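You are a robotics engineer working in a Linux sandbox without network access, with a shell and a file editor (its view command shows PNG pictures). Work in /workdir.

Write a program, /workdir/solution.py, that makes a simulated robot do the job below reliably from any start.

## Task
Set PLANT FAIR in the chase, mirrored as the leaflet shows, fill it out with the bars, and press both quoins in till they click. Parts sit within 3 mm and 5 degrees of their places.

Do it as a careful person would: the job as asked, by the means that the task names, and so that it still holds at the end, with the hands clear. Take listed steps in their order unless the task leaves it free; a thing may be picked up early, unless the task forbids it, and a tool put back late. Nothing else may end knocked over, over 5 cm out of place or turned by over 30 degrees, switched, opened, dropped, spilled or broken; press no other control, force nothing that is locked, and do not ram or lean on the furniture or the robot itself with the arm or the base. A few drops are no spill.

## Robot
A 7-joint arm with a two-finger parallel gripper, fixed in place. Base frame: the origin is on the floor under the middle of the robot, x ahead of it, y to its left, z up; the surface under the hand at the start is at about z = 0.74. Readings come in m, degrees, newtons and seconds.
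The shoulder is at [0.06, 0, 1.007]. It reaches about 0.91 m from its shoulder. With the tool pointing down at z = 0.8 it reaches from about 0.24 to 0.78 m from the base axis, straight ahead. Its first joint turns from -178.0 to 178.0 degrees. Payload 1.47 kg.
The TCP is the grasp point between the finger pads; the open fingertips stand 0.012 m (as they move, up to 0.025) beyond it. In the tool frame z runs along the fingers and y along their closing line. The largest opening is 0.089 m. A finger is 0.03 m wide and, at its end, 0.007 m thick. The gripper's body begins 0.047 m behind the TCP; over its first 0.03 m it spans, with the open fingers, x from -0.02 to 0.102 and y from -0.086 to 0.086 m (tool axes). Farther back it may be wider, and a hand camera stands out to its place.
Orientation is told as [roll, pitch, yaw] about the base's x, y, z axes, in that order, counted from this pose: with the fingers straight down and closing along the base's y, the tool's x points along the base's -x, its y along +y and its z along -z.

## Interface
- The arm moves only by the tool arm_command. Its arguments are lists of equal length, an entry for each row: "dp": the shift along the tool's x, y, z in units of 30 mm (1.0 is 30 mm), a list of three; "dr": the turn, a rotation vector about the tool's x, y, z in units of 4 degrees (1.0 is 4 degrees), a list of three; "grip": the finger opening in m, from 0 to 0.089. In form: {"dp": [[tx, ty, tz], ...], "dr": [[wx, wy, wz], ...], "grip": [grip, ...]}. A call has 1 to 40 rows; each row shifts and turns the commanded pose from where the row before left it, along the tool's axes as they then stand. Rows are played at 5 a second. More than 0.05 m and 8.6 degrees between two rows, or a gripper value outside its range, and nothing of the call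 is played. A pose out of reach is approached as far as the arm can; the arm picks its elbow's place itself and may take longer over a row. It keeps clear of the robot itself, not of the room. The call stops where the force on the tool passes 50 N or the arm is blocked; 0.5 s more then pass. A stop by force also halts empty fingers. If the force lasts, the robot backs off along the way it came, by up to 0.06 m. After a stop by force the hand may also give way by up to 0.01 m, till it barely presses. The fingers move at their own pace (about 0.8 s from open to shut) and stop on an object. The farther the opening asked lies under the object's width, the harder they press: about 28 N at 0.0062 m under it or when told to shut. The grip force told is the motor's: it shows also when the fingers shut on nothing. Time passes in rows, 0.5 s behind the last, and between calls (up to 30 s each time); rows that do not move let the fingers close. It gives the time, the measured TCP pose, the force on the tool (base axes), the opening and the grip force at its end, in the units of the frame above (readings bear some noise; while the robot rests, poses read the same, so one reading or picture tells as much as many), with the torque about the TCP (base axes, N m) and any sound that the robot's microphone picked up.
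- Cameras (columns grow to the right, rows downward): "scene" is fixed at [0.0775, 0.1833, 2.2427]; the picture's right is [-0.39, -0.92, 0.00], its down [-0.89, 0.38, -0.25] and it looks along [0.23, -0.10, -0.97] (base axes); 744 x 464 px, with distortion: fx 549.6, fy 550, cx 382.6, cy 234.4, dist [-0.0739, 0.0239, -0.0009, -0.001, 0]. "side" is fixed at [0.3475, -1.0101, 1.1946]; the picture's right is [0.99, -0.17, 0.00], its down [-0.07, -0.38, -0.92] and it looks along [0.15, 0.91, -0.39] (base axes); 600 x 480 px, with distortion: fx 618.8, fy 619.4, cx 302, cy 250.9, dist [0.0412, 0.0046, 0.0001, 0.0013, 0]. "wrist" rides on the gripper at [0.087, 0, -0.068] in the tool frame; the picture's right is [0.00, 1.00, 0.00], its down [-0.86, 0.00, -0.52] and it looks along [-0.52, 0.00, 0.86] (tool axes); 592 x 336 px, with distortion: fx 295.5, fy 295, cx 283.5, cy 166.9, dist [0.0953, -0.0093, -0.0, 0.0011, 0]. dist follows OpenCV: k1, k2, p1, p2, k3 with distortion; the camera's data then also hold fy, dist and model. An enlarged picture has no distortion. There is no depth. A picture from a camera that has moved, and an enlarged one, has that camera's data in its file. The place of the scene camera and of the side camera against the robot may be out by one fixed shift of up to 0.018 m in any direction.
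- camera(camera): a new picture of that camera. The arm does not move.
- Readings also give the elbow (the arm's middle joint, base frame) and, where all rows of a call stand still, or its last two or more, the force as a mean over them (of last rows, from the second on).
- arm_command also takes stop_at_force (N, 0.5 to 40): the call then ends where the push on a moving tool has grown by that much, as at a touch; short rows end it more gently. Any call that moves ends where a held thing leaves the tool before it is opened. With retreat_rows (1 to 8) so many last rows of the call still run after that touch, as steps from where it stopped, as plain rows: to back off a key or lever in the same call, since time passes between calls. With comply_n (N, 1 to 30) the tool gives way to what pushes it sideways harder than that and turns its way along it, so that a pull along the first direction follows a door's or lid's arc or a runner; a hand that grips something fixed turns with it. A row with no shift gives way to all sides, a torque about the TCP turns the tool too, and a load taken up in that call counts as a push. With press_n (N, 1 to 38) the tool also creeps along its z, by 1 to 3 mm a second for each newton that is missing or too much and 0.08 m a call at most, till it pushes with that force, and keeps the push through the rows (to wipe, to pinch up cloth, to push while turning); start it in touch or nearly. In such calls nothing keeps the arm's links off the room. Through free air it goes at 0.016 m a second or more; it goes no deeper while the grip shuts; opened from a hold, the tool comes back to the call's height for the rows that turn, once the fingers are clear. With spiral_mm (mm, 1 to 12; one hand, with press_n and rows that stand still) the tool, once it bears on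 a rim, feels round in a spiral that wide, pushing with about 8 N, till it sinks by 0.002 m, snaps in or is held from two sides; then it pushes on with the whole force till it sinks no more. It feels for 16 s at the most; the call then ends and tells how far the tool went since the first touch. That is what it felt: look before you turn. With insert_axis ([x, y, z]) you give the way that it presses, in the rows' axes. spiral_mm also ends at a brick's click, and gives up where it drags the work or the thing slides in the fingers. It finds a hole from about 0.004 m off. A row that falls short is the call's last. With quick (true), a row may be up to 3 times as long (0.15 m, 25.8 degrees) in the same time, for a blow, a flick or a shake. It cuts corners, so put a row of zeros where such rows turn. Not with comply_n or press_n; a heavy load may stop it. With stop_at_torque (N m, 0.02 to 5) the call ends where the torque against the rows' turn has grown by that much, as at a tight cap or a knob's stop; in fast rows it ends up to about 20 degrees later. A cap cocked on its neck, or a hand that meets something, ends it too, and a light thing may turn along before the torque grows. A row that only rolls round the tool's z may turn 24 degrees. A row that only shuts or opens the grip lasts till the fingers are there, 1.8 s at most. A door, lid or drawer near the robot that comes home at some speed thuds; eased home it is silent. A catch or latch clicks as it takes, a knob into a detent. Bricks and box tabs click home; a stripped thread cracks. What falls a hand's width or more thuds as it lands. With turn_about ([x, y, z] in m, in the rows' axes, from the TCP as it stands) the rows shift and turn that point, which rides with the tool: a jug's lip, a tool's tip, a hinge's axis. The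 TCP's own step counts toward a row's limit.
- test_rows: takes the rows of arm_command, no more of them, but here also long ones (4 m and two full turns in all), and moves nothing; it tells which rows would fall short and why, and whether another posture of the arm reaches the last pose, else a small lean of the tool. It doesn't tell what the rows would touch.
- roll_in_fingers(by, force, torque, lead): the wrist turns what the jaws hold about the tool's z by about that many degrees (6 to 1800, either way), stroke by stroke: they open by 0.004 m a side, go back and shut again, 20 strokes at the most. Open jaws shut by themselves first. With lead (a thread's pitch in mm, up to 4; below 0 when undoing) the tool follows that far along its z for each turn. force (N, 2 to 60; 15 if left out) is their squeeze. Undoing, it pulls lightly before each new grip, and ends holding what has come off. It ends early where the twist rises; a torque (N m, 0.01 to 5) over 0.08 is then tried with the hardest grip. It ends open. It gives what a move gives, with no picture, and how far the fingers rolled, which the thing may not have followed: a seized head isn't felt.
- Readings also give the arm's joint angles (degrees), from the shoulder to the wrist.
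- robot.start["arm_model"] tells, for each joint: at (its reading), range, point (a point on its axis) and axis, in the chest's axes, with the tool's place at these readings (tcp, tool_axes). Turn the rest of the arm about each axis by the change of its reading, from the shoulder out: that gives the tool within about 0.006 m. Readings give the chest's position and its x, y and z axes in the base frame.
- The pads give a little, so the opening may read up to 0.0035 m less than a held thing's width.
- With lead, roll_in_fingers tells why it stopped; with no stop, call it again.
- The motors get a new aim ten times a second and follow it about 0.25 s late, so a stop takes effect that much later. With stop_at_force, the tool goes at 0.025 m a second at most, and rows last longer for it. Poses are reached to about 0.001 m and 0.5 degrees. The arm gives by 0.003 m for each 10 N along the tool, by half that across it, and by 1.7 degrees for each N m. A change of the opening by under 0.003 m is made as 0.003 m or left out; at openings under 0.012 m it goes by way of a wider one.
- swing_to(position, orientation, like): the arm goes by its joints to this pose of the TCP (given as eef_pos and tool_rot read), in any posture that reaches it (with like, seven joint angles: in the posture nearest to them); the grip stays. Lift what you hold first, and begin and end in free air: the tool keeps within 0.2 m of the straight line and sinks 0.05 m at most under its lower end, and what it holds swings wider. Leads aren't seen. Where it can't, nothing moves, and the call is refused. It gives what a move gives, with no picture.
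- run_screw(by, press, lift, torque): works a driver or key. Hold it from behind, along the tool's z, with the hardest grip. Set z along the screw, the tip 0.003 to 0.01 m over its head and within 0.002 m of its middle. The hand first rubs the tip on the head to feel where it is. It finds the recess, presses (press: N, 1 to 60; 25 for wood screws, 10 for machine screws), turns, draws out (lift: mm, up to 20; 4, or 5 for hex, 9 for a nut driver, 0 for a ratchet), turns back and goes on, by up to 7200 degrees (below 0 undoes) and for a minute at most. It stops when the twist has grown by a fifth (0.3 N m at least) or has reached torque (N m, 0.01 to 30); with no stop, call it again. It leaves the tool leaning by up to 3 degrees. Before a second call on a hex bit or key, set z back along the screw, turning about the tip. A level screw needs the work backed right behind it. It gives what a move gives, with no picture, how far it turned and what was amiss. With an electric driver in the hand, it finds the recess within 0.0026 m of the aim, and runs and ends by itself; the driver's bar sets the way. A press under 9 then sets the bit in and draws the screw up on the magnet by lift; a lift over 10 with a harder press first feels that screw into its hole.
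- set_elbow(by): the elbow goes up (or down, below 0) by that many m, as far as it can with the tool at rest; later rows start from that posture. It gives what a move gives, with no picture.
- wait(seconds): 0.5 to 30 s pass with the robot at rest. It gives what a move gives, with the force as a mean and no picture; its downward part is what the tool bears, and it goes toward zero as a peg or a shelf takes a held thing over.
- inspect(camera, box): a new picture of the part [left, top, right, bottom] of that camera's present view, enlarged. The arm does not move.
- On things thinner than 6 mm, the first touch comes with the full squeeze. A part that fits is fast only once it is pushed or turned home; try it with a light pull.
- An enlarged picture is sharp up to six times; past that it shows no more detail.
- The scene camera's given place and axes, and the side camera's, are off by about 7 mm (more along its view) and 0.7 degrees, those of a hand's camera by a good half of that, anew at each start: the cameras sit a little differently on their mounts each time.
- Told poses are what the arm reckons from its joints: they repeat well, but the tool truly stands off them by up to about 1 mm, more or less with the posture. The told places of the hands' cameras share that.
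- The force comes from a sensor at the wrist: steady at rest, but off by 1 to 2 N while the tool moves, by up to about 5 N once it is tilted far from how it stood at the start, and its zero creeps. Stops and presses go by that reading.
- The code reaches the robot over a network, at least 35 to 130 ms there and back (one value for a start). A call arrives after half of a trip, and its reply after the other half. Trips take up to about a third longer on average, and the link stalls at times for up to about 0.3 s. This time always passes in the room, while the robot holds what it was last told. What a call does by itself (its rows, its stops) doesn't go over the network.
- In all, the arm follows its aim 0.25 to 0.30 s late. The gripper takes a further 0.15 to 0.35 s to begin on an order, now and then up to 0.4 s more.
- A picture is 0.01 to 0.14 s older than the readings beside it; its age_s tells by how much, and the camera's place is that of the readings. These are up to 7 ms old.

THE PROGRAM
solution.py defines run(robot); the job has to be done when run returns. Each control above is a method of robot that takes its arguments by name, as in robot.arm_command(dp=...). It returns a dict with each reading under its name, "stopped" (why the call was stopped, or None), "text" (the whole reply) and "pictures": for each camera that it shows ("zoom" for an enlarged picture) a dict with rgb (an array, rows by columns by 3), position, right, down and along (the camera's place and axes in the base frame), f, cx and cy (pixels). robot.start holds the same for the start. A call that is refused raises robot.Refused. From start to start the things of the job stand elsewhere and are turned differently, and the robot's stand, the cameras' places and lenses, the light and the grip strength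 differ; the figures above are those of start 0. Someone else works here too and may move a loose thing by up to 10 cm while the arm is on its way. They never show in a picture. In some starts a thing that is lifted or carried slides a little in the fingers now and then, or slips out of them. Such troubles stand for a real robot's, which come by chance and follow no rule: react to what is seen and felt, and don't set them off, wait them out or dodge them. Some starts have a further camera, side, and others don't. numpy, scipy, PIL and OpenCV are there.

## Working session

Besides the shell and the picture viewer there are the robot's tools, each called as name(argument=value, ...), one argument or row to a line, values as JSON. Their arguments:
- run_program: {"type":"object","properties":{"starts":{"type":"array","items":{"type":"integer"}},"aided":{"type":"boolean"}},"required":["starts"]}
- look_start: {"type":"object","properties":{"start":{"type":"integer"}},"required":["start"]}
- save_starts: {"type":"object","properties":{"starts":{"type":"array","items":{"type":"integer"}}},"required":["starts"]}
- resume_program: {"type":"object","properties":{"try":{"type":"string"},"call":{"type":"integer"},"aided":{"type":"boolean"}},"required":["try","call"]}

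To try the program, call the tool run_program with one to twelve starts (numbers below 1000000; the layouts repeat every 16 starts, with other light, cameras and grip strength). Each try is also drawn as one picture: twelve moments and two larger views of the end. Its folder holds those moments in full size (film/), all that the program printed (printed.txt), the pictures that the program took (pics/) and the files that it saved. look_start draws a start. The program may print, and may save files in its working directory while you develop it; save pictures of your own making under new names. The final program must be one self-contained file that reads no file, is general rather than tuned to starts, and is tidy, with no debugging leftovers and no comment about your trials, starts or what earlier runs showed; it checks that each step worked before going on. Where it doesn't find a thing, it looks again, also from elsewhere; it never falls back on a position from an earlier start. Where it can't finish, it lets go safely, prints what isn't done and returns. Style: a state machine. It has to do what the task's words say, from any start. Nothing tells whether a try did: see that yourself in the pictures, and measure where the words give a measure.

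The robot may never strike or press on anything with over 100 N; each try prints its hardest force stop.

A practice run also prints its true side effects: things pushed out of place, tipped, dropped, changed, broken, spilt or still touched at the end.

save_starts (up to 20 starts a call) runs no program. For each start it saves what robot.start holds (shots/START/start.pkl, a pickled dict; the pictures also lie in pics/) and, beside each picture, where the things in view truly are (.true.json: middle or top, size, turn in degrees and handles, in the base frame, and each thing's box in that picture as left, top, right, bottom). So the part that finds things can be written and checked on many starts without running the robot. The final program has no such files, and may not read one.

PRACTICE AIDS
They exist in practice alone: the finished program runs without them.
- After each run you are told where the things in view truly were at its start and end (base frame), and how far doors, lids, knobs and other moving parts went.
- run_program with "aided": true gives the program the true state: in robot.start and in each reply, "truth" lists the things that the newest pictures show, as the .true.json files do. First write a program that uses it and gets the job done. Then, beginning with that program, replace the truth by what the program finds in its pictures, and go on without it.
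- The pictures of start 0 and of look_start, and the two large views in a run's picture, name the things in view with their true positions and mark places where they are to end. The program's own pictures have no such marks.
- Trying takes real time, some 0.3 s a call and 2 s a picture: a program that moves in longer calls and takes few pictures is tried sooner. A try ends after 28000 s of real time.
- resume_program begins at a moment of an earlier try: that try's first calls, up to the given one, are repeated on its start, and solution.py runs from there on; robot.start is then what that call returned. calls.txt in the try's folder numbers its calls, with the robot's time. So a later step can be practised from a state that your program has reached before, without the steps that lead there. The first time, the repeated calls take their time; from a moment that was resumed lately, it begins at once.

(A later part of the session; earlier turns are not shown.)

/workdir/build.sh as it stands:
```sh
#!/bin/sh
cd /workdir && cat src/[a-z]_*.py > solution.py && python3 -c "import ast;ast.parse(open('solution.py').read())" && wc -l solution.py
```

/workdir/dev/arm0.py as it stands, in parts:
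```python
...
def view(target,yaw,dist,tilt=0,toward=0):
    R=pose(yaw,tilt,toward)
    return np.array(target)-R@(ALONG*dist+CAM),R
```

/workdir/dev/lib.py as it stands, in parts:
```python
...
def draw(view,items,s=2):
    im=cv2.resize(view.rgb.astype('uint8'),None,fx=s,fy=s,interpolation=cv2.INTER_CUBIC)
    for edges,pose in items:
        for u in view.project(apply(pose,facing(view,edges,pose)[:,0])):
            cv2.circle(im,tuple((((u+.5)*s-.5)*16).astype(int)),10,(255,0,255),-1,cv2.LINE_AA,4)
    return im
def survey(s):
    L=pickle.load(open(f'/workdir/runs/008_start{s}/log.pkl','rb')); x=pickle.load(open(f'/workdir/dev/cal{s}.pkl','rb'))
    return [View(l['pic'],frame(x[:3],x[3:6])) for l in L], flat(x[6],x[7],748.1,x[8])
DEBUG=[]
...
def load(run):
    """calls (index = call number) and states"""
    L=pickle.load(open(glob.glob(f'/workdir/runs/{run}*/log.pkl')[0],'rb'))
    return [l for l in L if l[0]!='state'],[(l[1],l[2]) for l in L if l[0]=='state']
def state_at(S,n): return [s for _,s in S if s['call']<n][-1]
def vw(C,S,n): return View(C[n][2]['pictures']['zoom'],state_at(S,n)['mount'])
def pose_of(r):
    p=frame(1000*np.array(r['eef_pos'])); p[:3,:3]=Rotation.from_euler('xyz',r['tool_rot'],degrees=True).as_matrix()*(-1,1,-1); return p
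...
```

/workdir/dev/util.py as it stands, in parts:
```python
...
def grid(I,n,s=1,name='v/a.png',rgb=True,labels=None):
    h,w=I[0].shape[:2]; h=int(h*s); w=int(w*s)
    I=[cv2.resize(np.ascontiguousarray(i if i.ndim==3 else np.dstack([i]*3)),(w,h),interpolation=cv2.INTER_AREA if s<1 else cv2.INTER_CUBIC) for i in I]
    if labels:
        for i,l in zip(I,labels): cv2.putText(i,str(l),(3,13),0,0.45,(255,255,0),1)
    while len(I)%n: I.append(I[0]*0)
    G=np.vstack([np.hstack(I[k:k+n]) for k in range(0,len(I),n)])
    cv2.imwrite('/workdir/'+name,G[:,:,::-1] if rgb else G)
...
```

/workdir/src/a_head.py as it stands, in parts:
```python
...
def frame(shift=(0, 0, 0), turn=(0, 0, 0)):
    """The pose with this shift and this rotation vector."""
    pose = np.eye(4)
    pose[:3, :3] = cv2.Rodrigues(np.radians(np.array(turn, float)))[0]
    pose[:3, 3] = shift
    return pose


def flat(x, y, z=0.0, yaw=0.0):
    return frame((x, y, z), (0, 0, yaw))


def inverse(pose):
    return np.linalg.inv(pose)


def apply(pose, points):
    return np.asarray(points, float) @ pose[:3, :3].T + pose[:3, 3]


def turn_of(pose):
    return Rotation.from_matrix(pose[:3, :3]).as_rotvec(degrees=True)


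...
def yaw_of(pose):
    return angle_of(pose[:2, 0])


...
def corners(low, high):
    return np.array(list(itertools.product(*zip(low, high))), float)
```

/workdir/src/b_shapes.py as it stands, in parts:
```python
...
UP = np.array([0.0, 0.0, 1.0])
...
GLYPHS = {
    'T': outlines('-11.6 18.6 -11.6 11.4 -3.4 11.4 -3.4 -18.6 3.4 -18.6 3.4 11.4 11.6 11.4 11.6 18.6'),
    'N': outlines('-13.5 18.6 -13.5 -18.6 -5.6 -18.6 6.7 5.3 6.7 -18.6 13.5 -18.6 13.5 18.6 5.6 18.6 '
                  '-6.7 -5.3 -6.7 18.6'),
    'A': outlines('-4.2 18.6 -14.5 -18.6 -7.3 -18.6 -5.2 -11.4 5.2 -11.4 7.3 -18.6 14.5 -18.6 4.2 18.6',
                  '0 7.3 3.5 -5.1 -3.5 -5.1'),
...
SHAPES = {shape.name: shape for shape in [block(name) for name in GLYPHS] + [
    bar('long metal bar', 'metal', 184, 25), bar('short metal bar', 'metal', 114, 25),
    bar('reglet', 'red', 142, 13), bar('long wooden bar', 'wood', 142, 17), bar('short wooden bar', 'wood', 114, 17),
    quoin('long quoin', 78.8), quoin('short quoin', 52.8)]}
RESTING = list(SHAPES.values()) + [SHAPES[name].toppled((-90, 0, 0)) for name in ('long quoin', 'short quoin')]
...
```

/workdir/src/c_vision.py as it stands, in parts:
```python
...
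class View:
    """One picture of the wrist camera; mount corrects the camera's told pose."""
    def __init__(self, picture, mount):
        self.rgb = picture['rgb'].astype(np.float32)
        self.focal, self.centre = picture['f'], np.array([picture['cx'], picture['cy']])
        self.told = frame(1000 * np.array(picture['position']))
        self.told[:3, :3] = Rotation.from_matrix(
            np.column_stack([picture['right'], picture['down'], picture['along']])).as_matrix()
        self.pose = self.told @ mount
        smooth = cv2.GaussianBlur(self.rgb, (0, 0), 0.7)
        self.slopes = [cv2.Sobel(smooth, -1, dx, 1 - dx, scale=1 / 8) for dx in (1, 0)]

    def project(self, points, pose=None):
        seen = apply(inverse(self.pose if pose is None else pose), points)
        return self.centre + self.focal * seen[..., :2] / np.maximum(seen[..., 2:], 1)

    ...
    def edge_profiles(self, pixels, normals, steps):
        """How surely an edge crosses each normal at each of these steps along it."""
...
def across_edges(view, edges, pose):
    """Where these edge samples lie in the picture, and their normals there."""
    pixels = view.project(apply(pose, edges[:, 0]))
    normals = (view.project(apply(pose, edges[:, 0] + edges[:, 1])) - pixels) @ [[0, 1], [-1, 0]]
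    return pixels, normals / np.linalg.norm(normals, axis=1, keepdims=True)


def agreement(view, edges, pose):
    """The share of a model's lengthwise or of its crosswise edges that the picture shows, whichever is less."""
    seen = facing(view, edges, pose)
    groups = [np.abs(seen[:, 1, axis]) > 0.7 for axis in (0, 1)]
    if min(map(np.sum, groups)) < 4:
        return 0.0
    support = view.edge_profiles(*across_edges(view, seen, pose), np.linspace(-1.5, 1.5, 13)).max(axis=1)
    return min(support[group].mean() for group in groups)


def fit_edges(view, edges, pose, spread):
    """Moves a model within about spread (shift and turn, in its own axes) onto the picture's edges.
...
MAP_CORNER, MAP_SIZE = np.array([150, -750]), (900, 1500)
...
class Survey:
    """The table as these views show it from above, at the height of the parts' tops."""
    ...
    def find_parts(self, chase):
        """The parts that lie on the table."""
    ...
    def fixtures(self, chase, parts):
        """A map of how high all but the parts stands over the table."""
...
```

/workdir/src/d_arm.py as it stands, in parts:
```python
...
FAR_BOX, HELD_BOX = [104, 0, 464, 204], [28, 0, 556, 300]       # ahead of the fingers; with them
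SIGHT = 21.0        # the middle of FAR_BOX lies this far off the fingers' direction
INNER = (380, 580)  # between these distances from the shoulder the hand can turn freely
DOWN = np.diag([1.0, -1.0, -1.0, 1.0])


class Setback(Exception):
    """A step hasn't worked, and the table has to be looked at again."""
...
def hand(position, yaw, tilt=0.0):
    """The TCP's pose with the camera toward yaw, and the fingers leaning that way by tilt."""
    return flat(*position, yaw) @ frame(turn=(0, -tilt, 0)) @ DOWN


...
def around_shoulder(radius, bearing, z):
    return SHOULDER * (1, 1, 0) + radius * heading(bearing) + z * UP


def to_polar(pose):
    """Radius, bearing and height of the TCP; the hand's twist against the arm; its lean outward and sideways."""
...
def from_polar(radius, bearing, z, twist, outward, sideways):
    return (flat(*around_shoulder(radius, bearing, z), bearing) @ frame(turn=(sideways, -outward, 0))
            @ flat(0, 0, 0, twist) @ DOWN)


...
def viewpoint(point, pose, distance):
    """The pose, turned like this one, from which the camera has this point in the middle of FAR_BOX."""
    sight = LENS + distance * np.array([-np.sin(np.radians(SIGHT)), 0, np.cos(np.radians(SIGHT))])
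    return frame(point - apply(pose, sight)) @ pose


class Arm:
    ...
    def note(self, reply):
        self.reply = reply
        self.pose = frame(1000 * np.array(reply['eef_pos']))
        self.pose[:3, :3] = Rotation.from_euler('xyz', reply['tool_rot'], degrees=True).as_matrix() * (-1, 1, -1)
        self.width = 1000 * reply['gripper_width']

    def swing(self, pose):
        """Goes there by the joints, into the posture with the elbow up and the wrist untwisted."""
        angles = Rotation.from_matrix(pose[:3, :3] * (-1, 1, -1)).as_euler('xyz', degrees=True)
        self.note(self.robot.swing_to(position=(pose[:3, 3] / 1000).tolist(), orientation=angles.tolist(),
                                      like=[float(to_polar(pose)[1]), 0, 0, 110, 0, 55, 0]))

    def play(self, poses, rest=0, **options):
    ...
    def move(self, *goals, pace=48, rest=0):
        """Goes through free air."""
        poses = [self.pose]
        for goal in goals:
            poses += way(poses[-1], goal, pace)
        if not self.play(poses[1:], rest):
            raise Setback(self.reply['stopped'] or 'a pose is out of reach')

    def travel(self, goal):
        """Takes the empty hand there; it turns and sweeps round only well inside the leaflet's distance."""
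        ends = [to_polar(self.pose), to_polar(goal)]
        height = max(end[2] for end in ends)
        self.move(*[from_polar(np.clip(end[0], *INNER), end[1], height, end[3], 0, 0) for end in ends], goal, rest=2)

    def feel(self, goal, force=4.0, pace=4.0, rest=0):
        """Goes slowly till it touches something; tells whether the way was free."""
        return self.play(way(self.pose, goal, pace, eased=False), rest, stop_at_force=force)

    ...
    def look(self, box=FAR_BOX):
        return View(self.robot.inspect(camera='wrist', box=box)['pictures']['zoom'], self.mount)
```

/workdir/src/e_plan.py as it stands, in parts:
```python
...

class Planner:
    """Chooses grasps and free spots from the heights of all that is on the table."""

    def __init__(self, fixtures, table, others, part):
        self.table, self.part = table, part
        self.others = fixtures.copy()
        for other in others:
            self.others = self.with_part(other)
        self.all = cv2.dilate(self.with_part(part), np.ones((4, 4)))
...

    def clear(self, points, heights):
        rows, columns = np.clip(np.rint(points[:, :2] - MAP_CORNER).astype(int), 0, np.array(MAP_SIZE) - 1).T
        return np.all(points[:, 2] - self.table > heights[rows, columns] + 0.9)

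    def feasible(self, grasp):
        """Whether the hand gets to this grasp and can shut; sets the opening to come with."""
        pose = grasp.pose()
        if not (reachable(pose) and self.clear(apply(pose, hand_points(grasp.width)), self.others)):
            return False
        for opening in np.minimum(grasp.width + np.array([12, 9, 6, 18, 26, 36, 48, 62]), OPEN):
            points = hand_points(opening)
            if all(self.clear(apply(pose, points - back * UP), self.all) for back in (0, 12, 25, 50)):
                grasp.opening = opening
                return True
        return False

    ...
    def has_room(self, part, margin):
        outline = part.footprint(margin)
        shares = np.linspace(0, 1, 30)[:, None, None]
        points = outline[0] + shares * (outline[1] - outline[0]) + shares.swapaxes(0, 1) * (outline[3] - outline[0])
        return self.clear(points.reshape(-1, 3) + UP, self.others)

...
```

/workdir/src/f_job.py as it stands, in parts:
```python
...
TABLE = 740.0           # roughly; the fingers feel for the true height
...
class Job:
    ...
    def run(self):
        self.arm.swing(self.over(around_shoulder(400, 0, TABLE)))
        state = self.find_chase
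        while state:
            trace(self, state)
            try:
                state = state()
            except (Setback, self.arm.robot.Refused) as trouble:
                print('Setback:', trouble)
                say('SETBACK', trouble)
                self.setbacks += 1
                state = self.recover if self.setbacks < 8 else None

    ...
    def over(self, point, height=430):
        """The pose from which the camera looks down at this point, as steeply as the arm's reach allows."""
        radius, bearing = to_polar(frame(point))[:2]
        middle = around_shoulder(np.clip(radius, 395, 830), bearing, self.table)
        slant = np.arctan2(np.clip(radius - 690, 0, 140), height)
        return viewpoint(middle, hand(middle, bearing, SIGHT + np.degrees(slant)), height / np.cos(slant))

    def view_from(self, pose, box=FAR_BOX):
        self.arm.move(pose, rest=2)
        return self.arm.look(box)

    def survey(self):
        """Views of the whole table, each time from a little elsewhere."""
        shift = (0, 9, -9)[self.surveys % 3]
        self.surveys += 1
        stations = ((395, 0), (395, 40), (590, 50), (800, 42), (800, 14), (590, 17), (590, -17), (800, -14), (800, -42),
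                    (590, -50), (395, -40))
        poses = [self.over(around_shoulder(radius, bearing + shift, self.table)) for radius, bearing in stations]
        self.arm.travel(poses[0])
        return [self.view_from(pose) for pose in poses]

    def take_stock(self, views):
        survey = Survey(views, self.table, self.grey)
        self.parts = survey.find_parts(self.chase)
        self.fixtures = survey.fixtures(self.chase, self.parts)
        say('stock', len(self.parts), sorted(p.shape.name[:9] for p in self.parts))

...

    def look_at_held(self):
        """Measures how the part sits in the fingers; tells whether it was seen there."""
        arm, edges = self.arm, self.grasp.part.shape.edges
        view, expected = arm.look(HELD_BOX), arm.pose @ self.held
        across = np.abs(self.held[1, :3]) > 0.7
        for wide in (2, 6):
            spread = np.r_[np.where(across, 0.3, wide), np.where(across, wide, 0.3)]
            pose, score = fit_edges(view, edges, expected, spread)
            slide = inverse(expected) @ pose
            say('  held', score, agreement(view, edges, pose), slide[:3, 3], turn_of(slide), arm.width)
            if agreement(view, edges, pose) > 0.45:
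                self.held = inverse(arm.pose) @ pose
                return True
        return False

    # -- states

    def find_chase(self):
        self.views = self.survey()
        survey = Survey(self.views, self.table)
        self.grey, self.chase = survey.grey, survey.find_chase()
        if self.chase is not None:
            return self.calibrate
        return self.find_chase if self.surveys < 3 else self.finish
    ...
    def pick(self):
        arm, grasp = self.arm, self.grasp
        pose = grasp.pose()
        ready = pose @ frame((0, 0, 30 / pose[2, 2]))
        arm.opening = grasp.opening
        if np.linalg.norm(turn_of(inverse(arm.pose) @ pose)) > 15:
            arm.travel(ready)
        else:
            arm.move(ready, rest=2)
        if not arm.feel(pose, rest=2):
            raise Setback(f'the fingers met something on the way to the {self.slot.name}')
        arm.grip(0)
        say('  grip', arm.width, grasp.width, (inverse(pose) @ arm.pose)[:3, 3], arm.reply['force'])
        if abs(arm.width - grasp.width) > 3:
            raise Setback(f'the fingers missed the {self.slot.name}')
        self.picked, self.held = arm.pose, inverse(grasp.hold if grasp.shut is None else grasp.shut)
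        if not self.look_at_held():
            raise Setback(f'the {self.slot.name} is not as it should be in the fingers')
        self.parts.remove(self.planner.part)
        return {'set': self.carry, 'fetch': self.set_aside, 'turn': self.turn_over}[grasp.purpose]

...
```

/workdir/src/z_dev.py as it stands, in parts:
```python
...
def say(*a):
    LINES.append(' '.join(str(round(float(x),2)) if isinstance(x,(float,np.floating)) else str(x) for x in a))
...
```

```bash
cd /workdir; python3 - <<'E'
exec(open('dev/lib.py').read())
C,S=load('011')
for n in list(range(0,64))+list(range(64,90,2))+list(range(89,116)):
    r=C[n][2]
    if C[n][0]!='inspect' : print(n,C[n][0][:5],len(C[n][1].get('dp',[])),np.round(to_polar(pose_of(r))).astype(int).tolist(),np.round(r['joint angles']).astype(int).tolist())
st=state_at(S,40)
V=[View(C[n][2]['pictures']['zoom'],st['mount']) for n in range(1,26) if C[n][0]=='inspect'][:11]
sv=Survey(V,st['table'],st['grey']); P=sv.find_parts(st['chase']); H=sv.fixtures(st['chase'],P)
f=lambda a:a[::-1,::-1]
grid([f(sv.rgb.astype('uint8')),f(np.clip(H*4,0,255).astype('uint8'))],1,0.6)
E
```

```text
0 start 0 [387, 14, 1073, 166, 0, 0] [88, -38, -53, 116, -30, 89, -138]
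1 swing 0 [343, 0, 1075, 0, 21, 0] [0, -44, 0, 143, 0, 60, 0]
2 arm_c 11 [339, 0, 1075, 0, 21, 0] [0, -45, 0, 143, 0, 61, 0]
3 arm_c 3 [338, 0, 1075, 0, 21, 0] [0, -46, 0, 144, 0, 61, 0]
5 arm_c 11 [338, 40, 1077, 0, 21, 0] [24, -46, 11, 143, 12, 62, -10]
7 arm_c 8 [533, 50, 1076, 0, 21, 0] [24, -6, 25, 113, 4, 52, -3]
9 arm_c 7 [659, 42, 1065, 0, 35, 0] [22, 12, 22, 102, -8, 32, 5]
11 arm_c 11 [657, 14, 1064, 0, 36, 0] [6, 11, 9, 103, -3, 31, 2]
13 arm_c 6 [534, 17, 1074, 0, 21, 0] [6, -6, 10, 112, 1, 52, -1]
15 arm_c 11 [533, -17, 1076, 0, 21, 0] [-10, -6, -7, 112, 0, 52, 0]
17 arm_c 6 [658, -14, 1064, 0, 35, 0] [-9, 11, -6, 102, 2, 32, -1]
19 arm_c 11 [658, -42, 1064, 0, 35, 0] [-25, 12, -18, 102, 7, 32, -4]
21 arm_c 7 [533, -50, 1075, 0, 21, 0] [-27, -6, -22, 113, -3, 52, 2]
23 arm_c 8 [338, -40, 1075, 0, 21, 0] [-23, -46, -12, 143, -13, 62, 12]
25 arm_c 12 [470, -18, 1065, 18, 27, 9] [3, -23, -22, 132, 1, 43, -20]
27 arm_c 9 [464, 14, 1064, -15, 27, -7] [7, -23, 9, 133, -7, 42, 20]
29 arm_c 20 [544, -1, 978, 90, 0, 0] [3, 14, -4, 98, 1, 68, -91]
31 arm_c 17 [605, -1, 973, 1, -8, 0] [8, 36, -15, 65, 8, 88, -6]
33 arm_c 17 [545, -2, 979, -88, 0, 0] [26, 16, -33, 97, 10, 69, 81]
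35 arm_c 5 [545, -2, 807, -89, 0, 0] [23, 29, -27, 110, 18, 45, 77]
36 arm_c 7 [545, -2, 779, -89, 0, 0] [22, 32, -26, 110, 20, 42, 76]
37 arm_c 25 [546, -2, 772, -89, 0, 0] [22, 33, -25, 110, 20, 42, 75]
38 arm_c 2 [545, -2, 832, -89, 0, 0] [24, 26, -28, 109, 16, 48, 78]
39 arm_c 32 [332, -3, 970, 70, 0, 0] [27, -31, -27, 142, -14, 66, -57]
41 arm_c 7 [329, -4, 798, 71, 0, 0] [30, -9, -36, 157, -10, 30, -64]
42 arm_c 10 [329, -4, 769, 71, 0, 0] [32, -1, -36, 158, -2, 23, -70]
43 arm_c 5 [329, -4, 769, 71, 0, 0] [32, -1, -36, 158, -1, 24, -70]
45 arm_c 4 [329, -4, 811, 71, 0, 0] [29, -11, -35, 156, -11, 34, -63]
46 arm_c 15 [583, 1, 810, 89, 0, 0] [22, 35, -25, 100, 19, 50, -102]
48 arm_c 3 [583, 1, 802, 89, 0, 0] [22, 36, -25, 99, 19, 49, -101]
49 arm_c 13 [583, 1, 777, 89, 0, 0] [21, 38, -24, 100, 20, 46, -102]
50 arm_c 5 [583, 1, 777, 89, 0, 0] [21, 38, -24, 100, 20, 46, -102]
51 arm_c 3 [583, 1, 812, 89, 0, 0] [23, 35, -26, 99, 19, 51, -101]
52 arm_c 17 [551, -1, 806, 1, 0, 0] [38, 36, -44, 107, 32, 50, -22]
53 arm_c 8 [551, -1, 775, 1, 0, 0] [36, 39, -41, 107, 35, 47, -24]
54 arm_c 7 [573, -1, 776, 1, 0, 0] [33, 42, -40, 101, 35, 50, -23]
55 arm_c 6 [575, -1, 774, 1, 0, 0] [33, 43, -40, 101, 35, 50, -23]
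56 arm_c 4 [572, -1, 810, 1, 0, 0] [35, 38, -42, 101, 32, 53, -21]
57 arm_c 7 [627, -1, 987, 1, 0, 0] [27, 39, -44, 69, 26, 82, -14]
59 arm_c 23 [710, -46, 969, -50, 8, -9] [-20, 58, -58, 47, 39, 82, 37]
61 arm_c 7 [717, -47, 801, -49, 8, -9] [-17, 69, -54, 60, 45, 63, 34]
62 arm_c 10 [723, -47, 770, -49, 8, -9] [-19, 72, -52, 58, 46, 60, 34]
63 arm_c 5 [723, -47, 770, -49, 8, -9] [-19, 72, -52, 58, 46, 60, 34]
64 arm_c 5 [723, -47, 770, -49, 8, -9] [-19, 72, -52, 58, 46, 60, 34]
66 arm_c 30 [337, 9, 1075, 0, 21, 0] [54, -55, -29, 142, -34, 71, 30]
89 arm_c 16 [636, -40, 952, 0, 23, 0] [88, -33, -118, 102, -43, 44, 27]
91 arm_c 21 [701, -40, 798, -56, 0, 0] [122, -66, -139, 52, -39, 73, 70]
92 arm_c 10 [702, -39, 767, -56, 0, 0] [122, -69, -139, 51, -40, 70, 70]
93 arm_c 5 [702, -39, 768, -55, 0, 0] [122, -69, -139, 52, -40, 70, 70]
95 arm_c 4 [702, -39, 810, -56, 0, 0] [123, -65, -140, 51, -37, 74, 69]
96 arm_c 29 [536, 5, 811, -5, 0, 0] [130, -47, -114, 109, -51, 60, 38]
98 arm_c 3 [534, 5, 803, -5, -1, 0] [130, -48, -115, 109, -51, 59, 38]
99 arm_c 13 [534, 5, 777, -5, -1, 0] [132, -50, -118, 109, -54, 57, 40]
100 arm_c 5 [534, 5, 777, -5, -1, 0] [132, -50, -118, 109, -54, 57, 40]
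101 arm_c 3 [534, 5, 812, -5, -1, 0] [130, -48, -114, 109, -51, 61, 38]
102 arm_c 17 [532, 2, 807, 88, 0, 0] [121, -58, -105, 108, -62, 68, -50]
103 arm_c 9 [532, 2, 774, 88, 0, 0] [123, -61, -109, 109, -66, 65, -48]
104 arm_c 7 [534, 4, 775, 86, 0, 0] [125, -61, -108, 108, -66, 65, -47]
105 arm_c 8 [535, 5, 775, 86, 0, 0] [126, -61, -109, 108, -66, 65, -46]
106 arm_c 4 [534, 4, 811, 86, 0, 0] [124, -58, -105, 108, -62, 68, -48]
107 arm_c 7 [541, 10, 986, 80, 0, 0] [128, -47, -92, 94, -47, 86, -50]
109 arm_c 18 [304, 30, 971, 136, 0, 0] [106, -68, -52, 142, -47, 93, -89]
111 arm_c 7 [322, 27, 797, 139, 0, 0] [108, -69, -84, 152, -74, 74, -88]
112 arm_c 10 [323, 27, 768, 140, 0, 0] [110, -68, -90, 152, -80, 70, -87]
113 arm_c 5 [322, 27, 768, 140, 0, 0] [110, -68, -90, 152, -80, 70, -87]
115 arm_c 5 [323, 27, 768, 140, 0, 0] [110, -68, -90, 152, -80, 70, -87]
```

View /workdir/v/a.png

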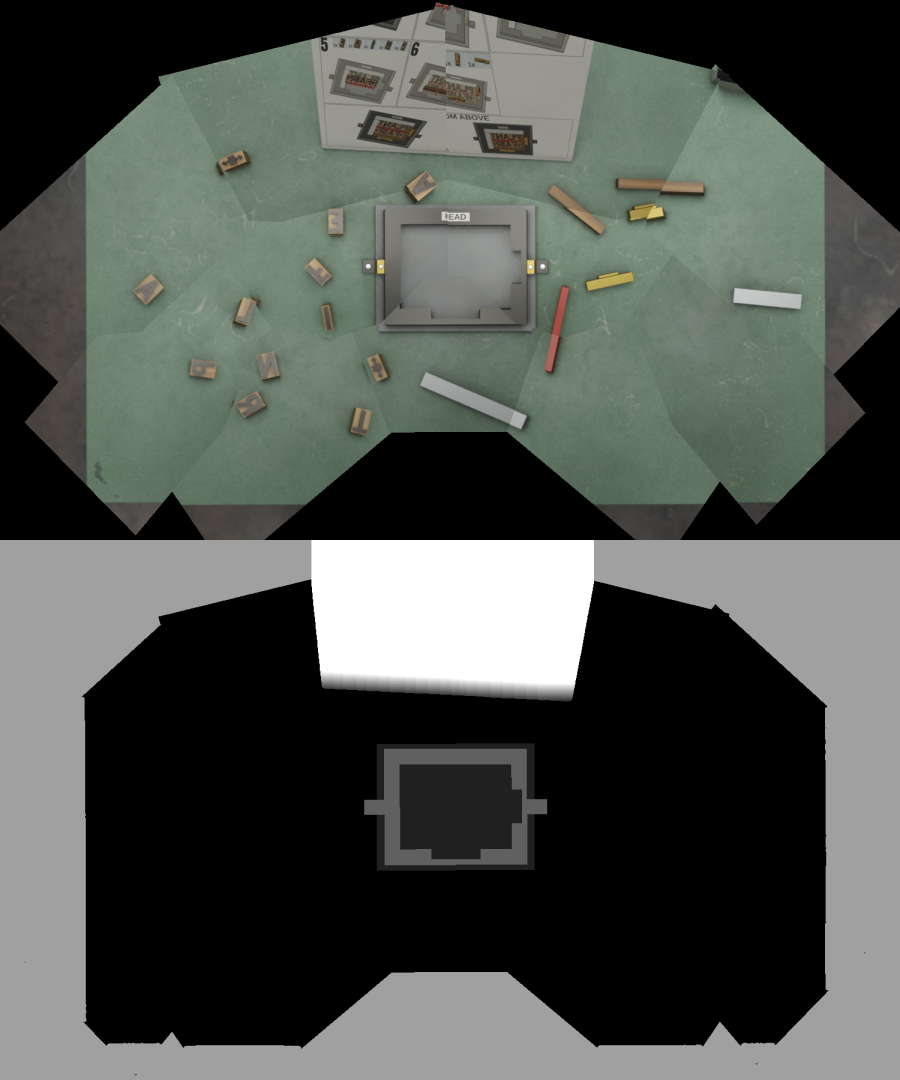

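```bash
cd /workdir; cat > dev/heldview.py <<'E'
exec(open('/workdir/dev/lib.py').read())
def shape_of(name,up): return SHAPES[name] if up is None else [r for r in RESTING if r.name==name and r.upright is not None and np.allclose(r.upright,up)][0]
def crop(v,shape,pose,s=3,m=25):
    u=v.project(apply(pose,corners(*shape.extent))); c=(u.min(0)+u.max(0))/2
    c=np.clip(c,(80,60),(v.rgb.shape[1]-80,v.rgb.shape[0]-60)).astype(int)
    a=draw(v,[(shape.edges,pose)],s); b=draw(v,[],s)
    sl=(slice((c[1]-60)*s,(c[1]+60)*s),slice((c[0]-80)*s,(c[0]+80)*s))
    return a[sl],b[sl]
E
python3 - <<'E'
exec(open('/workdir/dev/heldview.py').read())
C,S=load('011')
I=[]
for n in (114,146,177):
    st=state_at(S,n); g=st['grasp']; v=vw(C,S,n); sh=shape_of(g[1],g[2])
    pose=pose_of(C[n][2] if 'eef_pos' in C[n][2] else C[n-1][2])@inverse(g[4])
    print(v.rgb.shape,v.focal)
    I+=crop(v,sh,pose)
grid(I[::2]+I[1::2],3,1)
E
```

```text
(335, 592, 3) 336.9
(335, 592, 3) 336.9
(335, 592, 3) 336.9
```

View /workdir/v/a.png

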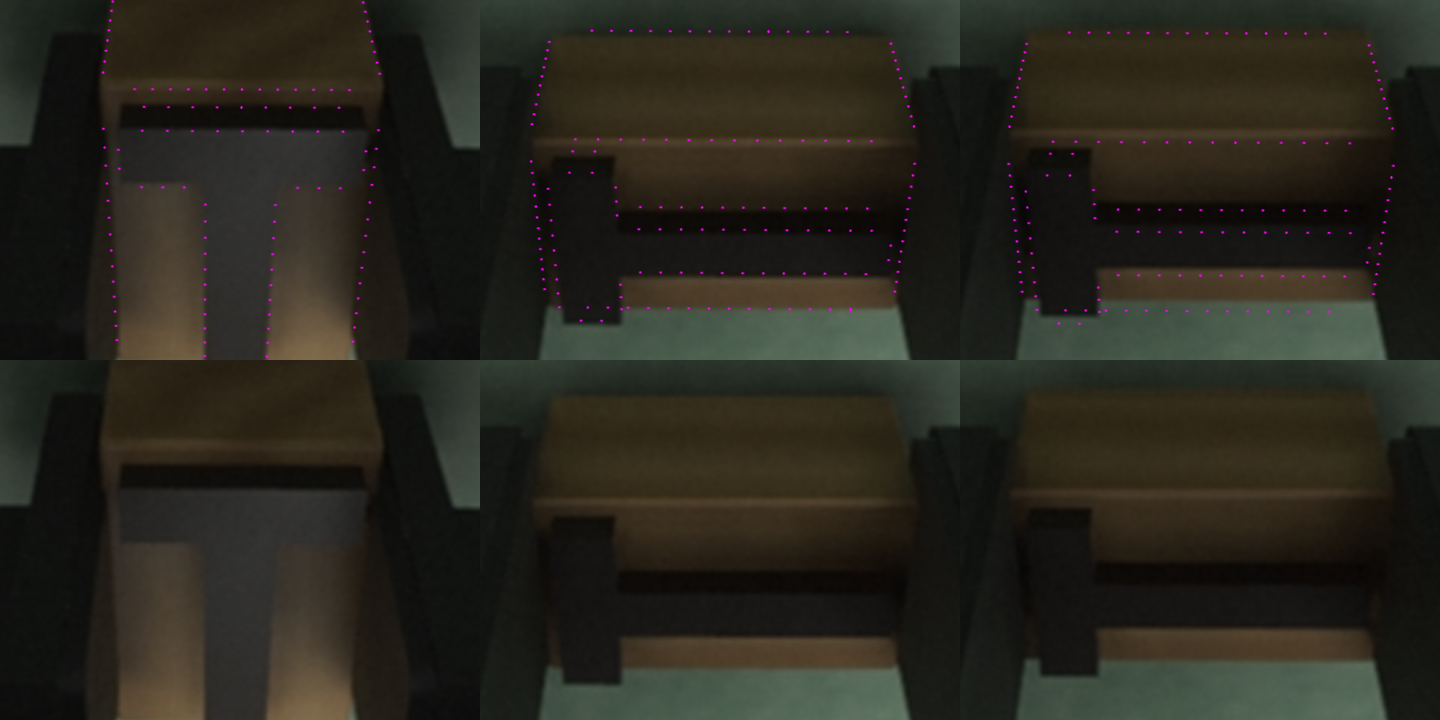

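```bash
cd /workdir; python3 - <<'E'
def sub(path,old,new,count=1):
    s=open(path).read(); assert old in s,(path,old); open(path,'w').write(s.replace(old,new,count))
sub('src/c_vision.py','smooth = cv2.GaussianBlur(self.rgb, (0, 0), 0.7)','smooth = 130 * np.log(cv2.GaussianBlur(self.rgb, (0, 0), 0.7) + 15)')
sub('src/c_vision.py','''    support = view.edge_profiles(*across_edges(view, seen, pose), np.linspace(-1.5, 1.5, 13)).max(axis=1)
''','''    near = max(1.5, 0.9 * view.focal / np.linalg.norm(view.pose[:3, 3] - pose[:3, 3]))
    support = view.edge_profiles(*across_edges(view, seen, pose), np.linspace(-near, near, 13)).max(axis=1)
''')
E
cat > dev/t1.py <<'E'
exec(open('/workdir/dev/heldview.py').read())
C,S=load(sys.argv[1])
for k,(name,st) in enumerate(S[:-1]):
    if name not in('pick','carry'): continue
    pics=[n for n in range(st['call']+1,S[k+1][1]['call']+1) if C[n][0]=='inspect']
    if not pics: continue
    n=pics[0]; g=st['grasp']; v=vw(C,S,n); sh=shape_of(g[1],g[2]); tool=pose_of(C[n-1][2])
    held=inverse(g[4]); pose=tool@held
    across=np.abs(held[1,:3])>0.7
    out=[]
    for sp in (np.r_[np.where(across,0.3,1.5)[:2],0.3,0,0,0],np.r_[np.where(across,0.3,2),np.where(across,2,0.3)]):
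        p,s=fit_edges(v,sh.edges,pose,sp); d=inverse(pose)@p
        out.append(f'{s:.2f} {agreement(v,sh.edges,p):.2f} {d[:3,3]} {turn_of(d)}')
    off=[round(float(agreement(v,sh.edges,fit_edges(v,sh.edges,tool@frame((dx,0,0))@held,sp)[0])),2) for dx in (-25,-12,12,25)]
    print(n,name,g[1][:8],*out,off,sep=' | ')
E
python3 dev/t1.py 011; python3 - <<'E'
exec(open('/workdir/dev/lib.py').read())
for s in range(8):
    V,ch=survey(s); DEBUG.clear(); t=time.time()
    sv=Survey(V,740); P=sv.find_parts(ch)
    print(s,len(V),len(P),min(d[1] for d in DEBUG),min(d[1]-d[2] for d in DEBUG),''.join(sorted(p.shape.name[0] for p in P)),round(time.time()-t,1))
E
```

```text
44 | pick | long met | 0.75 0.82 [-1.04 -0.04  0.06] [-0. -0.  0.] | 0.81 0.79 [-1.7  -0.04  1.81] [-0.01  1.9  -0.03] | [0.01, 0.01, 0.0, 0.0]
47 | carry | long met | 0.76 0.89 [-0.87  0.08  0.28] [-0.  0. -0.] | 0.80 0.84 [-0.91 -0.27  0.25] [-0.07  0.08  0.3 ] | [0.01, 0.01, 0.0, 0.0]
94 | pick | short me | 0.55 0.66 [ 0.81 -0.03 -0.01] [0. 0. 0.] | 0.63 0.65 [0.66 0.24 1.34] [ 0.1   1.19 -0.24] | [0.05, 0.5, 0.34, 0.0]
97 | carry | short me | 0.81 0.85 [1.01 0.22 0.62] [-0.  0.  0.] | 0.83 0.86 [1.1  0.24 0.32] [-0.12 -0.34 -0.03] | [0.03, 0.48, 0.86, 0.0]
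114 | pick | T | 0.59 0.81 [0.36 0.01 0.08] [-0. -0.  0.] | 0.58 0.68 [ 1.75  0.02 -1.54] [ 0.2  -4.48  0.09] | [0.36, 0.34, 0.35, 0.3]
146 | pick | T | 0.71 0.82 [-0.23  0.92 -0.2 ] [ 0.  0. -0.] | 0.75 0.82 [-0.24  0.68 -0.46] [-0.96  0.03  0.18] | [0.41, 0.35, 0.56, 0.36]
177 | pick | T | 0.65 0.80 [-0.17 -0.11 -0.99] [ 0. -0.  0.] | 0.69 0.80 [-0.15 -0.16 -1.36] [-1.3  -0.03  0.07] | [0.27, 0.43, 0.56, 0.32]
209 | pick | T | 0.61 0.77 [-1.68 -0.43 -0.31] [0. 0. 0.] | 0.64 0.79 [-1.55 -0.45 -0.93] [ 0.01 -1.2  -0.07] | [0.36, 0.37, 0.39, 0.27]
223 | pick | T | 0.63 0.82 [ 0.3  -0.29 -0.33] [ 0.  0. -0.] | 0.68 0.83 [-0.17 -0.42 -1.56] [-0.07 -1.06  0.01] | [0.37, 0.37, 0.36, 0.28]
237 | pick | T | 0.61 0.79 [-0.93 -0.38 -0.49] [ 0.  0. -0.] | 0.64 0.78 [-0.95 -0.39 -1.31] [ 0.07 -1.18 -0.21] | [0.38, 0.34, 0.39, 0.24]
0 11 18 1.48 0.20999999999999996 AAEFILNPRTflllrsss 6.8
1 11 18 1.48 0.20000000000000018 AAEFILNPRTfflllsss 7.0
2 11 19 1.5 0.18999999999999995 AAEFILNPRTfflllrsss 7.0
3 11 19 1.62 0.20999999999999996 AAEFILNPRTffllrssss 7.5
4 11 19 1.43 0.17999999999999994 AAEFILNPRTfflllrsss 7.2
5 11 18 1.5 0.19999999999999996 AAEFILNPRTfflllsss 7.3
6 11 19 1.32 0.13000000000000012 AAEFILNPRTfflllrsss 6.6
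7 11 19 1.46 0.21999999999999997 AAEFILNPRTfflllrsss 6.8
```

```bash
cd /workdir; cat > dev/t2.py <<'E'
exec(open('/workdir/dev/lib.py').read())
want=sorted(list('TNALPRIAFE')+['flower']*2+[n for n in SHAPES if n not in GLYPHS])
import collections
for s in map(int,sys.argv[1:]):
    V,ch=survey(s); DEBUG.clear(); t=time.time()
    V=[v for v in V if v.focal>400]
    sv=Survey(V,740)
    orig=sv.settle; rec=[]
    def st(shape,pose,spread):
        r=orig(shape,pose,spread)
        if shape.name not in GLYPHS: rec.append((shape.name,shape.upright is None,round(float(r[0]),2),pose[:2,3].round().tolist()))
        return r
    sv.settle=st
    P=sv.find_parts(ch)
    got=collections.Counter(p.shape.name for p in P); w=collections.Counter(want)
    print(s,len(V),len(P),min(d[1] for d in DEBUG),round(min(d[1]-d[2] for d in DEBUG),2),'missing',list(w-got),'extra',list(got-w))
    if w-got:
        print(rec); grid([sv.rgb.astype('uint8')[::-1,::-1]],1,0.7,name=f'v/m{s}.png')
E
python3 dev/t2.py 0 1 3 5; python3 -c "
exec(open('/workdir/dev/lib.py').read())
print([ (round(v.focal),v.rgb.shape) for v in survey(0)[0]])"
```

```text
0 7 19 1.48 0.21 missing [] extra []
1 7 19 1.48 0.19 missing [] extra []
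3 7 19 1.62 0.21 missing [] extra []
5 7 19 1.46 0.2 missing [] extra []
[(448, (335, 592, 3)), (448, (335, 592, 3)), (448, (335, 592, 3)), (448, (335, 592, 3)), (448, (335, 592, 3)), (448, (335, 592, 3)), (448, (335, 592, 3)), (395, (335, 592, 3)), (395, (335, 592, 3)), (395, (335, 592, 3)), (395, (335, 592, 3))]
```

```bash
cd /workdir; python3 - <<'E'
def sub(path,old,new,count=1):
    s=open(path).read(); assert old in s,(path,old); open(path,'w').write(s.replace(old,new,count))
def between(path,a,b,new):
    s=open(path).read(); i=s.index(a); j=s.index(b,i); open(path,'w').write(s[:i]+new+s[j:])
sub('src/d_arm.py','''        self.note(self.robot.swing_to(position=(pose[:3, 3] / 1000).tolist(), orientation=angles.tolist(),
                                      like=[float(to_polar(pose)[1]), 0, 0, 110, 0, 55, 0]))
''','''        _, bearing, _, twist, _, _ = to_polar(pose).tolist()
        self.note(self.robot.swing_to(position=(pose[:3, 3] / 1000).tolist(), orientation=angles.tolist(),
                                      like=[bearing, 0, 0, 110, 0, 55, -twist]))
        if self.reply['stopped']:
            raise Setback(self.reply['stopped'])
''')
sub('src/d_arm.py','with the elbow up and the wrist untwisted','with the elbow up')
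between('src/d_arm.py','    def travel(self','    def feel(self','''    def travel(self, goal):
        """Takes the empty hand there; it turns and sweeps round only high up and well short of the leaflet."""
        start, end = (from_polar(np.clip(radius, *INNER), bearing, max(z, HIGH), twist, 0, 0)
                      for radius, bearing, z, twist, _, _ in map(to_polar, (self.pose, goal)))
        self.move(start)
        self.swing(end)
        self.move(goal, rest=2)

''')
sub('src/d_arm.py','''INNER = (380, 580)  # between these distances from the shoulder the hand can turn freely
''','''INNER = (380, 580)  # between these distances from the shoulder the hand can turn freely
HIGH = 950.0        # and at this height it is well over the parts
''')
between('src/e_plan.py','    def clear(self','    def feasible','''    def clear(self, points, heights):
        return np.all(points[:, 2] - self.table > under(points, heights) + 0.9)

''')
sub('src/e_plan.py','''class Planner:''','''def under(points, heights):
    rows, columns = np.clip(np.rint(points[:, :2] - MAP_CORNER).astype(int), 0, np.array(MAP_SIZE) - 1).T
    return heights[rows, columns]


class Planner:''')
sub('src/e_plan.py','return self.clear(points.reshape(-1, 3) + UP, self.others)','return not under(points.reshape(-1, 3), self.others).any()')
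between('src/f_job.py','        radius, bearing = to_polar(frame(point))[:2]','    def view_from','''        radius, bearing = to_polar(frame(point))[:2]
        slant = np.arctan2(np.clip(radius, 300, 830) - np.clip(radius, 420, 690), height)
        middle = around_shoulder(np.clip(radius, 300, 830), bearing, self.table)
        return viewpoint(middle, hand(middle, bearing, SIGHT + np.degrees(slant)), height / np.cos(slant))

''')
between('src/f_job.py','        stations = (','    def take_stock','''        stations = ((360, 0), (360, 42), (590, 50), (800, 42), (800, 14), (590, 17), (590, -17), (800, -14), (800, -42),
                    (590, -50), (360, -42))
        views = []
        for radius, bearing in stations:
            go = self.arm.swing if views else self.arm.travel
            go(self.over(around_shoulder(radius, bearing + shift, self.table)))
            views.append(self.arm.look())
        return views

''')
between('src/f_job.py','    def look_at_held','    # -- states','''    def look_at_held(self):
        """Measures whether the part has slid in the fingers; tells whether it was seen there."""
        arm, edges = self.arm, self.grasp.part.shape.edges
        view, expected = arm.look(HELD_BOX), arm.pose @ self.held
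        across = np.abs(self.held[1, :3]) > 0.7
        best, least = expected, 0.1 + fit_edges(view, edges, expected, (0.3, 0.3, 0.3, 0, 0, 0))[1]
        for wide in (2, 6):
            pose, score = fit_edges(view, edges, expected, np.r_[np.where(across, 0.3, wide), np.where(across, wide, 0)])
            slide = inverse(expected) @ pose
            say('  held', least - 0.1, score, agreement(view, edges, pose), slide[:3, 3], turn_of(slide), arm.width)
            if score > least:
                best, least = pose, score
        self.held = inverse(arm.pose) @ best
        return agreement(view, edges, best) > 0.55

''')
between('src/f_job.py','        self.picked, self.held =','        self.parts.remove','''        expected = arm.pose @ inverse(grasp.hold if grasp.shut is None else grasp.shut)
        expected = flat(*expected[:2, 3], grasp.part.pose[2, 3], yaw_of(expected))
        view, edges = arm.look(HELD_BOX), grasp.part.shape.edges
        across = np.abs(expected[:2, :2].T @ arm.pose[:2, 1]) > 0.7
        seen, score = fit_edges(view, edges, expected, (*np.where(across, 0.3, 1.5), 0, 0, 0, 0))
        say('  gripped', score, agreement(view, edges, seen), (inverse(expected) @ seen)[:3, 3])
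        if agreement(view, edges, seen) < 0.55:
            raise Setback(f'the {self.slot.name} is not as it should be in the fingers')
        self.picked, self.held = arm.pose, inverse(arm.pose) @ seen
''')
sub('src/f_job.py','''        self.arm.swing(self.over(around_shoulder(400, 0, TABLE)))
''','''        self.arm.swing(self.over(around_shoulder(420, 0, TABLE)))
''')
E
./build.sh
```

```text
1176 solution.py
```

run_program(
  starts=[1],
)

```text
start 1: the program ran to its end; ended at 200 s after 125 calls; force stops 0; side effects: none; picture: runs/012_start1/film.png
truly, at the start (base frame, m): long metal bar middle [0.382, -0.039, 0.749], turned 67.0 degrees; short metal bar middle [0.552, -0.53, 0.749], turned 84.0 degrees; red reglet middle [0.501, -0.178, 0.749], turned -12.0 degrees; short wooden bar middle [0.701, -0.213, 0.749], turned -128.0 degrees; long wooden bar middle [0.742, -0.353, 0.749], turned -92.0 degrees; wood type t block middle [0.347, 0.147, 0.752], turned 77.0 degrees; wood type n block middle [0.441, 0.303, 0.752], turned -77.0 degrees; wood type a block middle [0.74, 0.046, 0.752], turned 39.0 degrees; wood type l block middle [0.531, 0.34, 0.752], turned -109.0 degrees; wood type p block middle [0.435, 0.411, 0.752], turned -8.0 degrees; flower ornament middle [0.783, 0.363, 0.752], turned -158.0 degrees; wood type r block middle [0.376, 0.332, 0.752], turned -150.0 degrees; wood type i block middle [0.52, 0.204, 0.752], turned -80.0 degrees; wood type a block middle [0.568, 0.503, 0.752], turned -136.0 degrees; wood type f block middle [0.597, 0.22, 0.752], turned 134.0 degrees; flower ornament middle [0.438, 0.121, 0.752], turned -67.0 degrees
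truly, at the end (base frame, m): long metal bar middle [0.663, -0.01, 0.757], turned 90.0 degrees; short metal bar middle [0.489, -0.476, 0.749], turned 132.0 degrees; red reglet middle [0.501, -0.178, 0.749], turned -12.0 degrees; short wooden bar middle [0.701, -0.213, 0.749], turned -128.0 degrees; long wooden bar middle [0.742, -0.353, 0.749], turned -92.0 degrees; wood type t block middle [0.347, 0.147, 0.752], turned 77.0 degrees; wood type n block middle [0.441, 0.303, 0.752], turned -77.0 degrees; wood type a block middle [0.74, 0.046, 0.752], turned 39.0 degrees; wood type l block middle [0.531, 0.34, 0.752], turned -109.0 degrees; wood type p block middle [0.435, 0.411, 0.752], turned -8.0 degrees; flower ornament middle [0.783, 0.363, 0.752], turned -158.0 degrees; wood type r block middle [0.376, 0.332, 0.752], turned -150.0 degrees; wood type i block middle [0.52, 0.204, 0.752], turned -80.0 degrees; wood type a block middle [0.568, 0.503, 0.752], turned -136.0 degrees; wood type f block middle [0.597, 0.22, 0.752], turned 134.0 degrees; flower ornament middle [0.438, 0.121, 0.752], turned -67.0 degrees
Not done: short metal bar, T, N, A, L, P, reglet, flower, R, I, A, F, flower, long wooden bar, short wooden bar, long quoin, short quoin
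```

```bash
cd /workdir; cat runs/012_start1/trace.txt | cut -c1-200; python3 - <<'E'
exec(open('/workdir/dev/heldview.py').read())
C,S=load('012')
I=[]
for k,(name,st) in enumerate(S[:-1]):
    if name=='approach' and st['slot'].startswith('short'):
        n=[n for n in range(st['call']+1,S[k+1][1]['call']+1) if C[n][0]=='inspect'][0]
        g=st['grasp']; v=vw(C,S,n); sh=shape_of(g[1],g[2]); I.append(draw(v,[(sh.edges,g[3])],1))
grid(I[:4],2,1)
E
```

```text
cal [ -3.03   5.19   5.24   0.47  -0.49   0.   604.77 -10.29   0.04] 748.2 0.18 [0.69, 0.68, 0.82, 0.84, 0.83]
stock 19 ['A', 'A', 'E', 'F', 'I', 'L', 'N', 'P', 'R', 'T', 'flower', 'flower', 'long meta', 'long quoi', 'long wood', 'reglet', 'short met', 'short quo', 'short woo']
# choose call 39 t 53.3 q [4.0, 23.7, -6.3, 109.1, 3.4, 47.6, 85.9]
long metal bar set [329.    -4.27 768.21  70.7    0.     0.  ] 36.6
  seen 0.95 0.98 [-0.13 -0.33  0.  ] 0.21
  grip 25.1 24.6 [-0.03 -0.41 -0.29] [0.0, 1.0, 0.4]
  gripped 0.69 0.83 [-0.62  0.32  0.  ]
  held 0.77 0.58 0.88 [ 1.07  0.32 -0.88] [-0.   -2.12  0.  ] 24.7
  held 0.77 0.78 0.88 [ 0.96  0.35 -0.9 ] [-0.   -1.99  0.  ] 24.7
    trim 0.44
  down True 0.4 [-19.51  -0.16   1.09] [ 0.    0.3  -0.14] [0.4, 0.3, -0.6]
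  at [-19.51  -0.16   1.09] [ 0.    0.3  -0.14] [0.4, 0.3, -0.6]
  push True [-0.87 -0.23  0.3 ] [0.4, 0.5, -0.1]
  check 0.89 0.99 [-0.54  0.41  0.  ] 0.11
# choose call 61 t 99.9 q [13.4, 33.2, -21.8, 70.3, 12.1, 78.6, -7.5]
short metal bar fetch [722.28 -47.1  770.28 -48.64   7.93  -9.01] 36.6
  seen 0.98 0.99 [ 0.62 -0.53  0.  ] 0.01
  grip 24.7 24.6 [-0.22  0.27 -0.07] [0.0, 0.7, 0.0]
  gripped 0.78 0.95 [ 0.71 -0.48  0.  ]
  aside [640.   -48.   770.3  -48.67   7.92  -9.15] True [ 489.52 -476.65  741.3 ] [ 0.23  0.06 83.24]
  again [('short metal bar', True)]
# choose call 79 t 128.2 q [-48.7, 4.3, 0.7, 101.1, -0.1, 53.6, -0.1]
short metal bar set [641.97 -48.11 768.21 -48.58   0.     0.  ] 36.6
  seen 0.78 0.78 [-0.45  0.25  0.  ] -0.01
  grip 24.7 24.6 [ 0.01  0.03 -0.19] [-0.1, 0.3, 1.5]
  gripped 0.6 0.67 [-0.84  0.37  0.  ]
  held 0.74 0.82 0.91 [ 0.32 -0.15  0.35] [-0.   -0.85  0.  ] 24.7
  held 0.74 0.81 0.87 [ 0.26 -0.14  0.63] [ 0.   -0.55  0.  ] 24.7
    trim 0.37
  down False 0.4 [  1.23 -18.09  16.7 ] [-0.1  -0.1   0.16] [-0.3, 0.1, 1.1]
  held 0.75 0.81 0.92 [ 0.28 -0.02  0.46] [ 0.  -0.9 -0. ] 24.7
  held 0.75 0.81 0.92 [ 0.29 -0.02  0.41] [ 0.   -0.96 -0.  ] 24.7
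    trim 0.87
    trim 0.77
    trim 0.75
    trim 0.4
  down False 0.4 [  1.43 -18.44  16.7 ] [ 0.   -0.3   0.26] [0.6, 0.1, 0.1]
  held 0.76 0.83 0.94 [0.32 0.01 0.14] [ 0.   -1.11  0.  ] 24.7
  held 0.76 0.83 0.94 [0.35 0.01 0.26] [-0.  -1.1 -0. ] 24.7
    trim 1.01
    trim 0.5
  down False 0.4 [ -0.32 -19.14  14.3 ] [ 0.   -0.2   0.26] [0.0, 0.3, -0.4]
  held 0.73 0.82 0.89 [ 0.59 -0.31  0.51] [ 0.   -0.87  0.  ] 24.7
  held 0.73 0.82 0.89 [ 0.6  -0.32  0.48] [-0.   -0.91  0.  ] 24.7
    trim 0.32
  down False 0.4 [ -0.12 -19.84  14.7 ] [ 0.   -0.2   0.26] [-0.3, 0.1, -0.8]
  aside [640.   -48.   768.4    0.     0.07  -0.07] True [ 488.54 -474.51  741.3 ] [  0.01  -0.23 -47.8 ]
  again [('short metal bar', True)]
# choose call 121 t 192.6 q [-47.6, 3.6, -0.3, 102.1, 0.0, 53.0, 0.1]
# finish call 121 t 192.6 q [-47.6, 3.6, -0.3, 102.1, 0.0, 53.0, 0.1]
```

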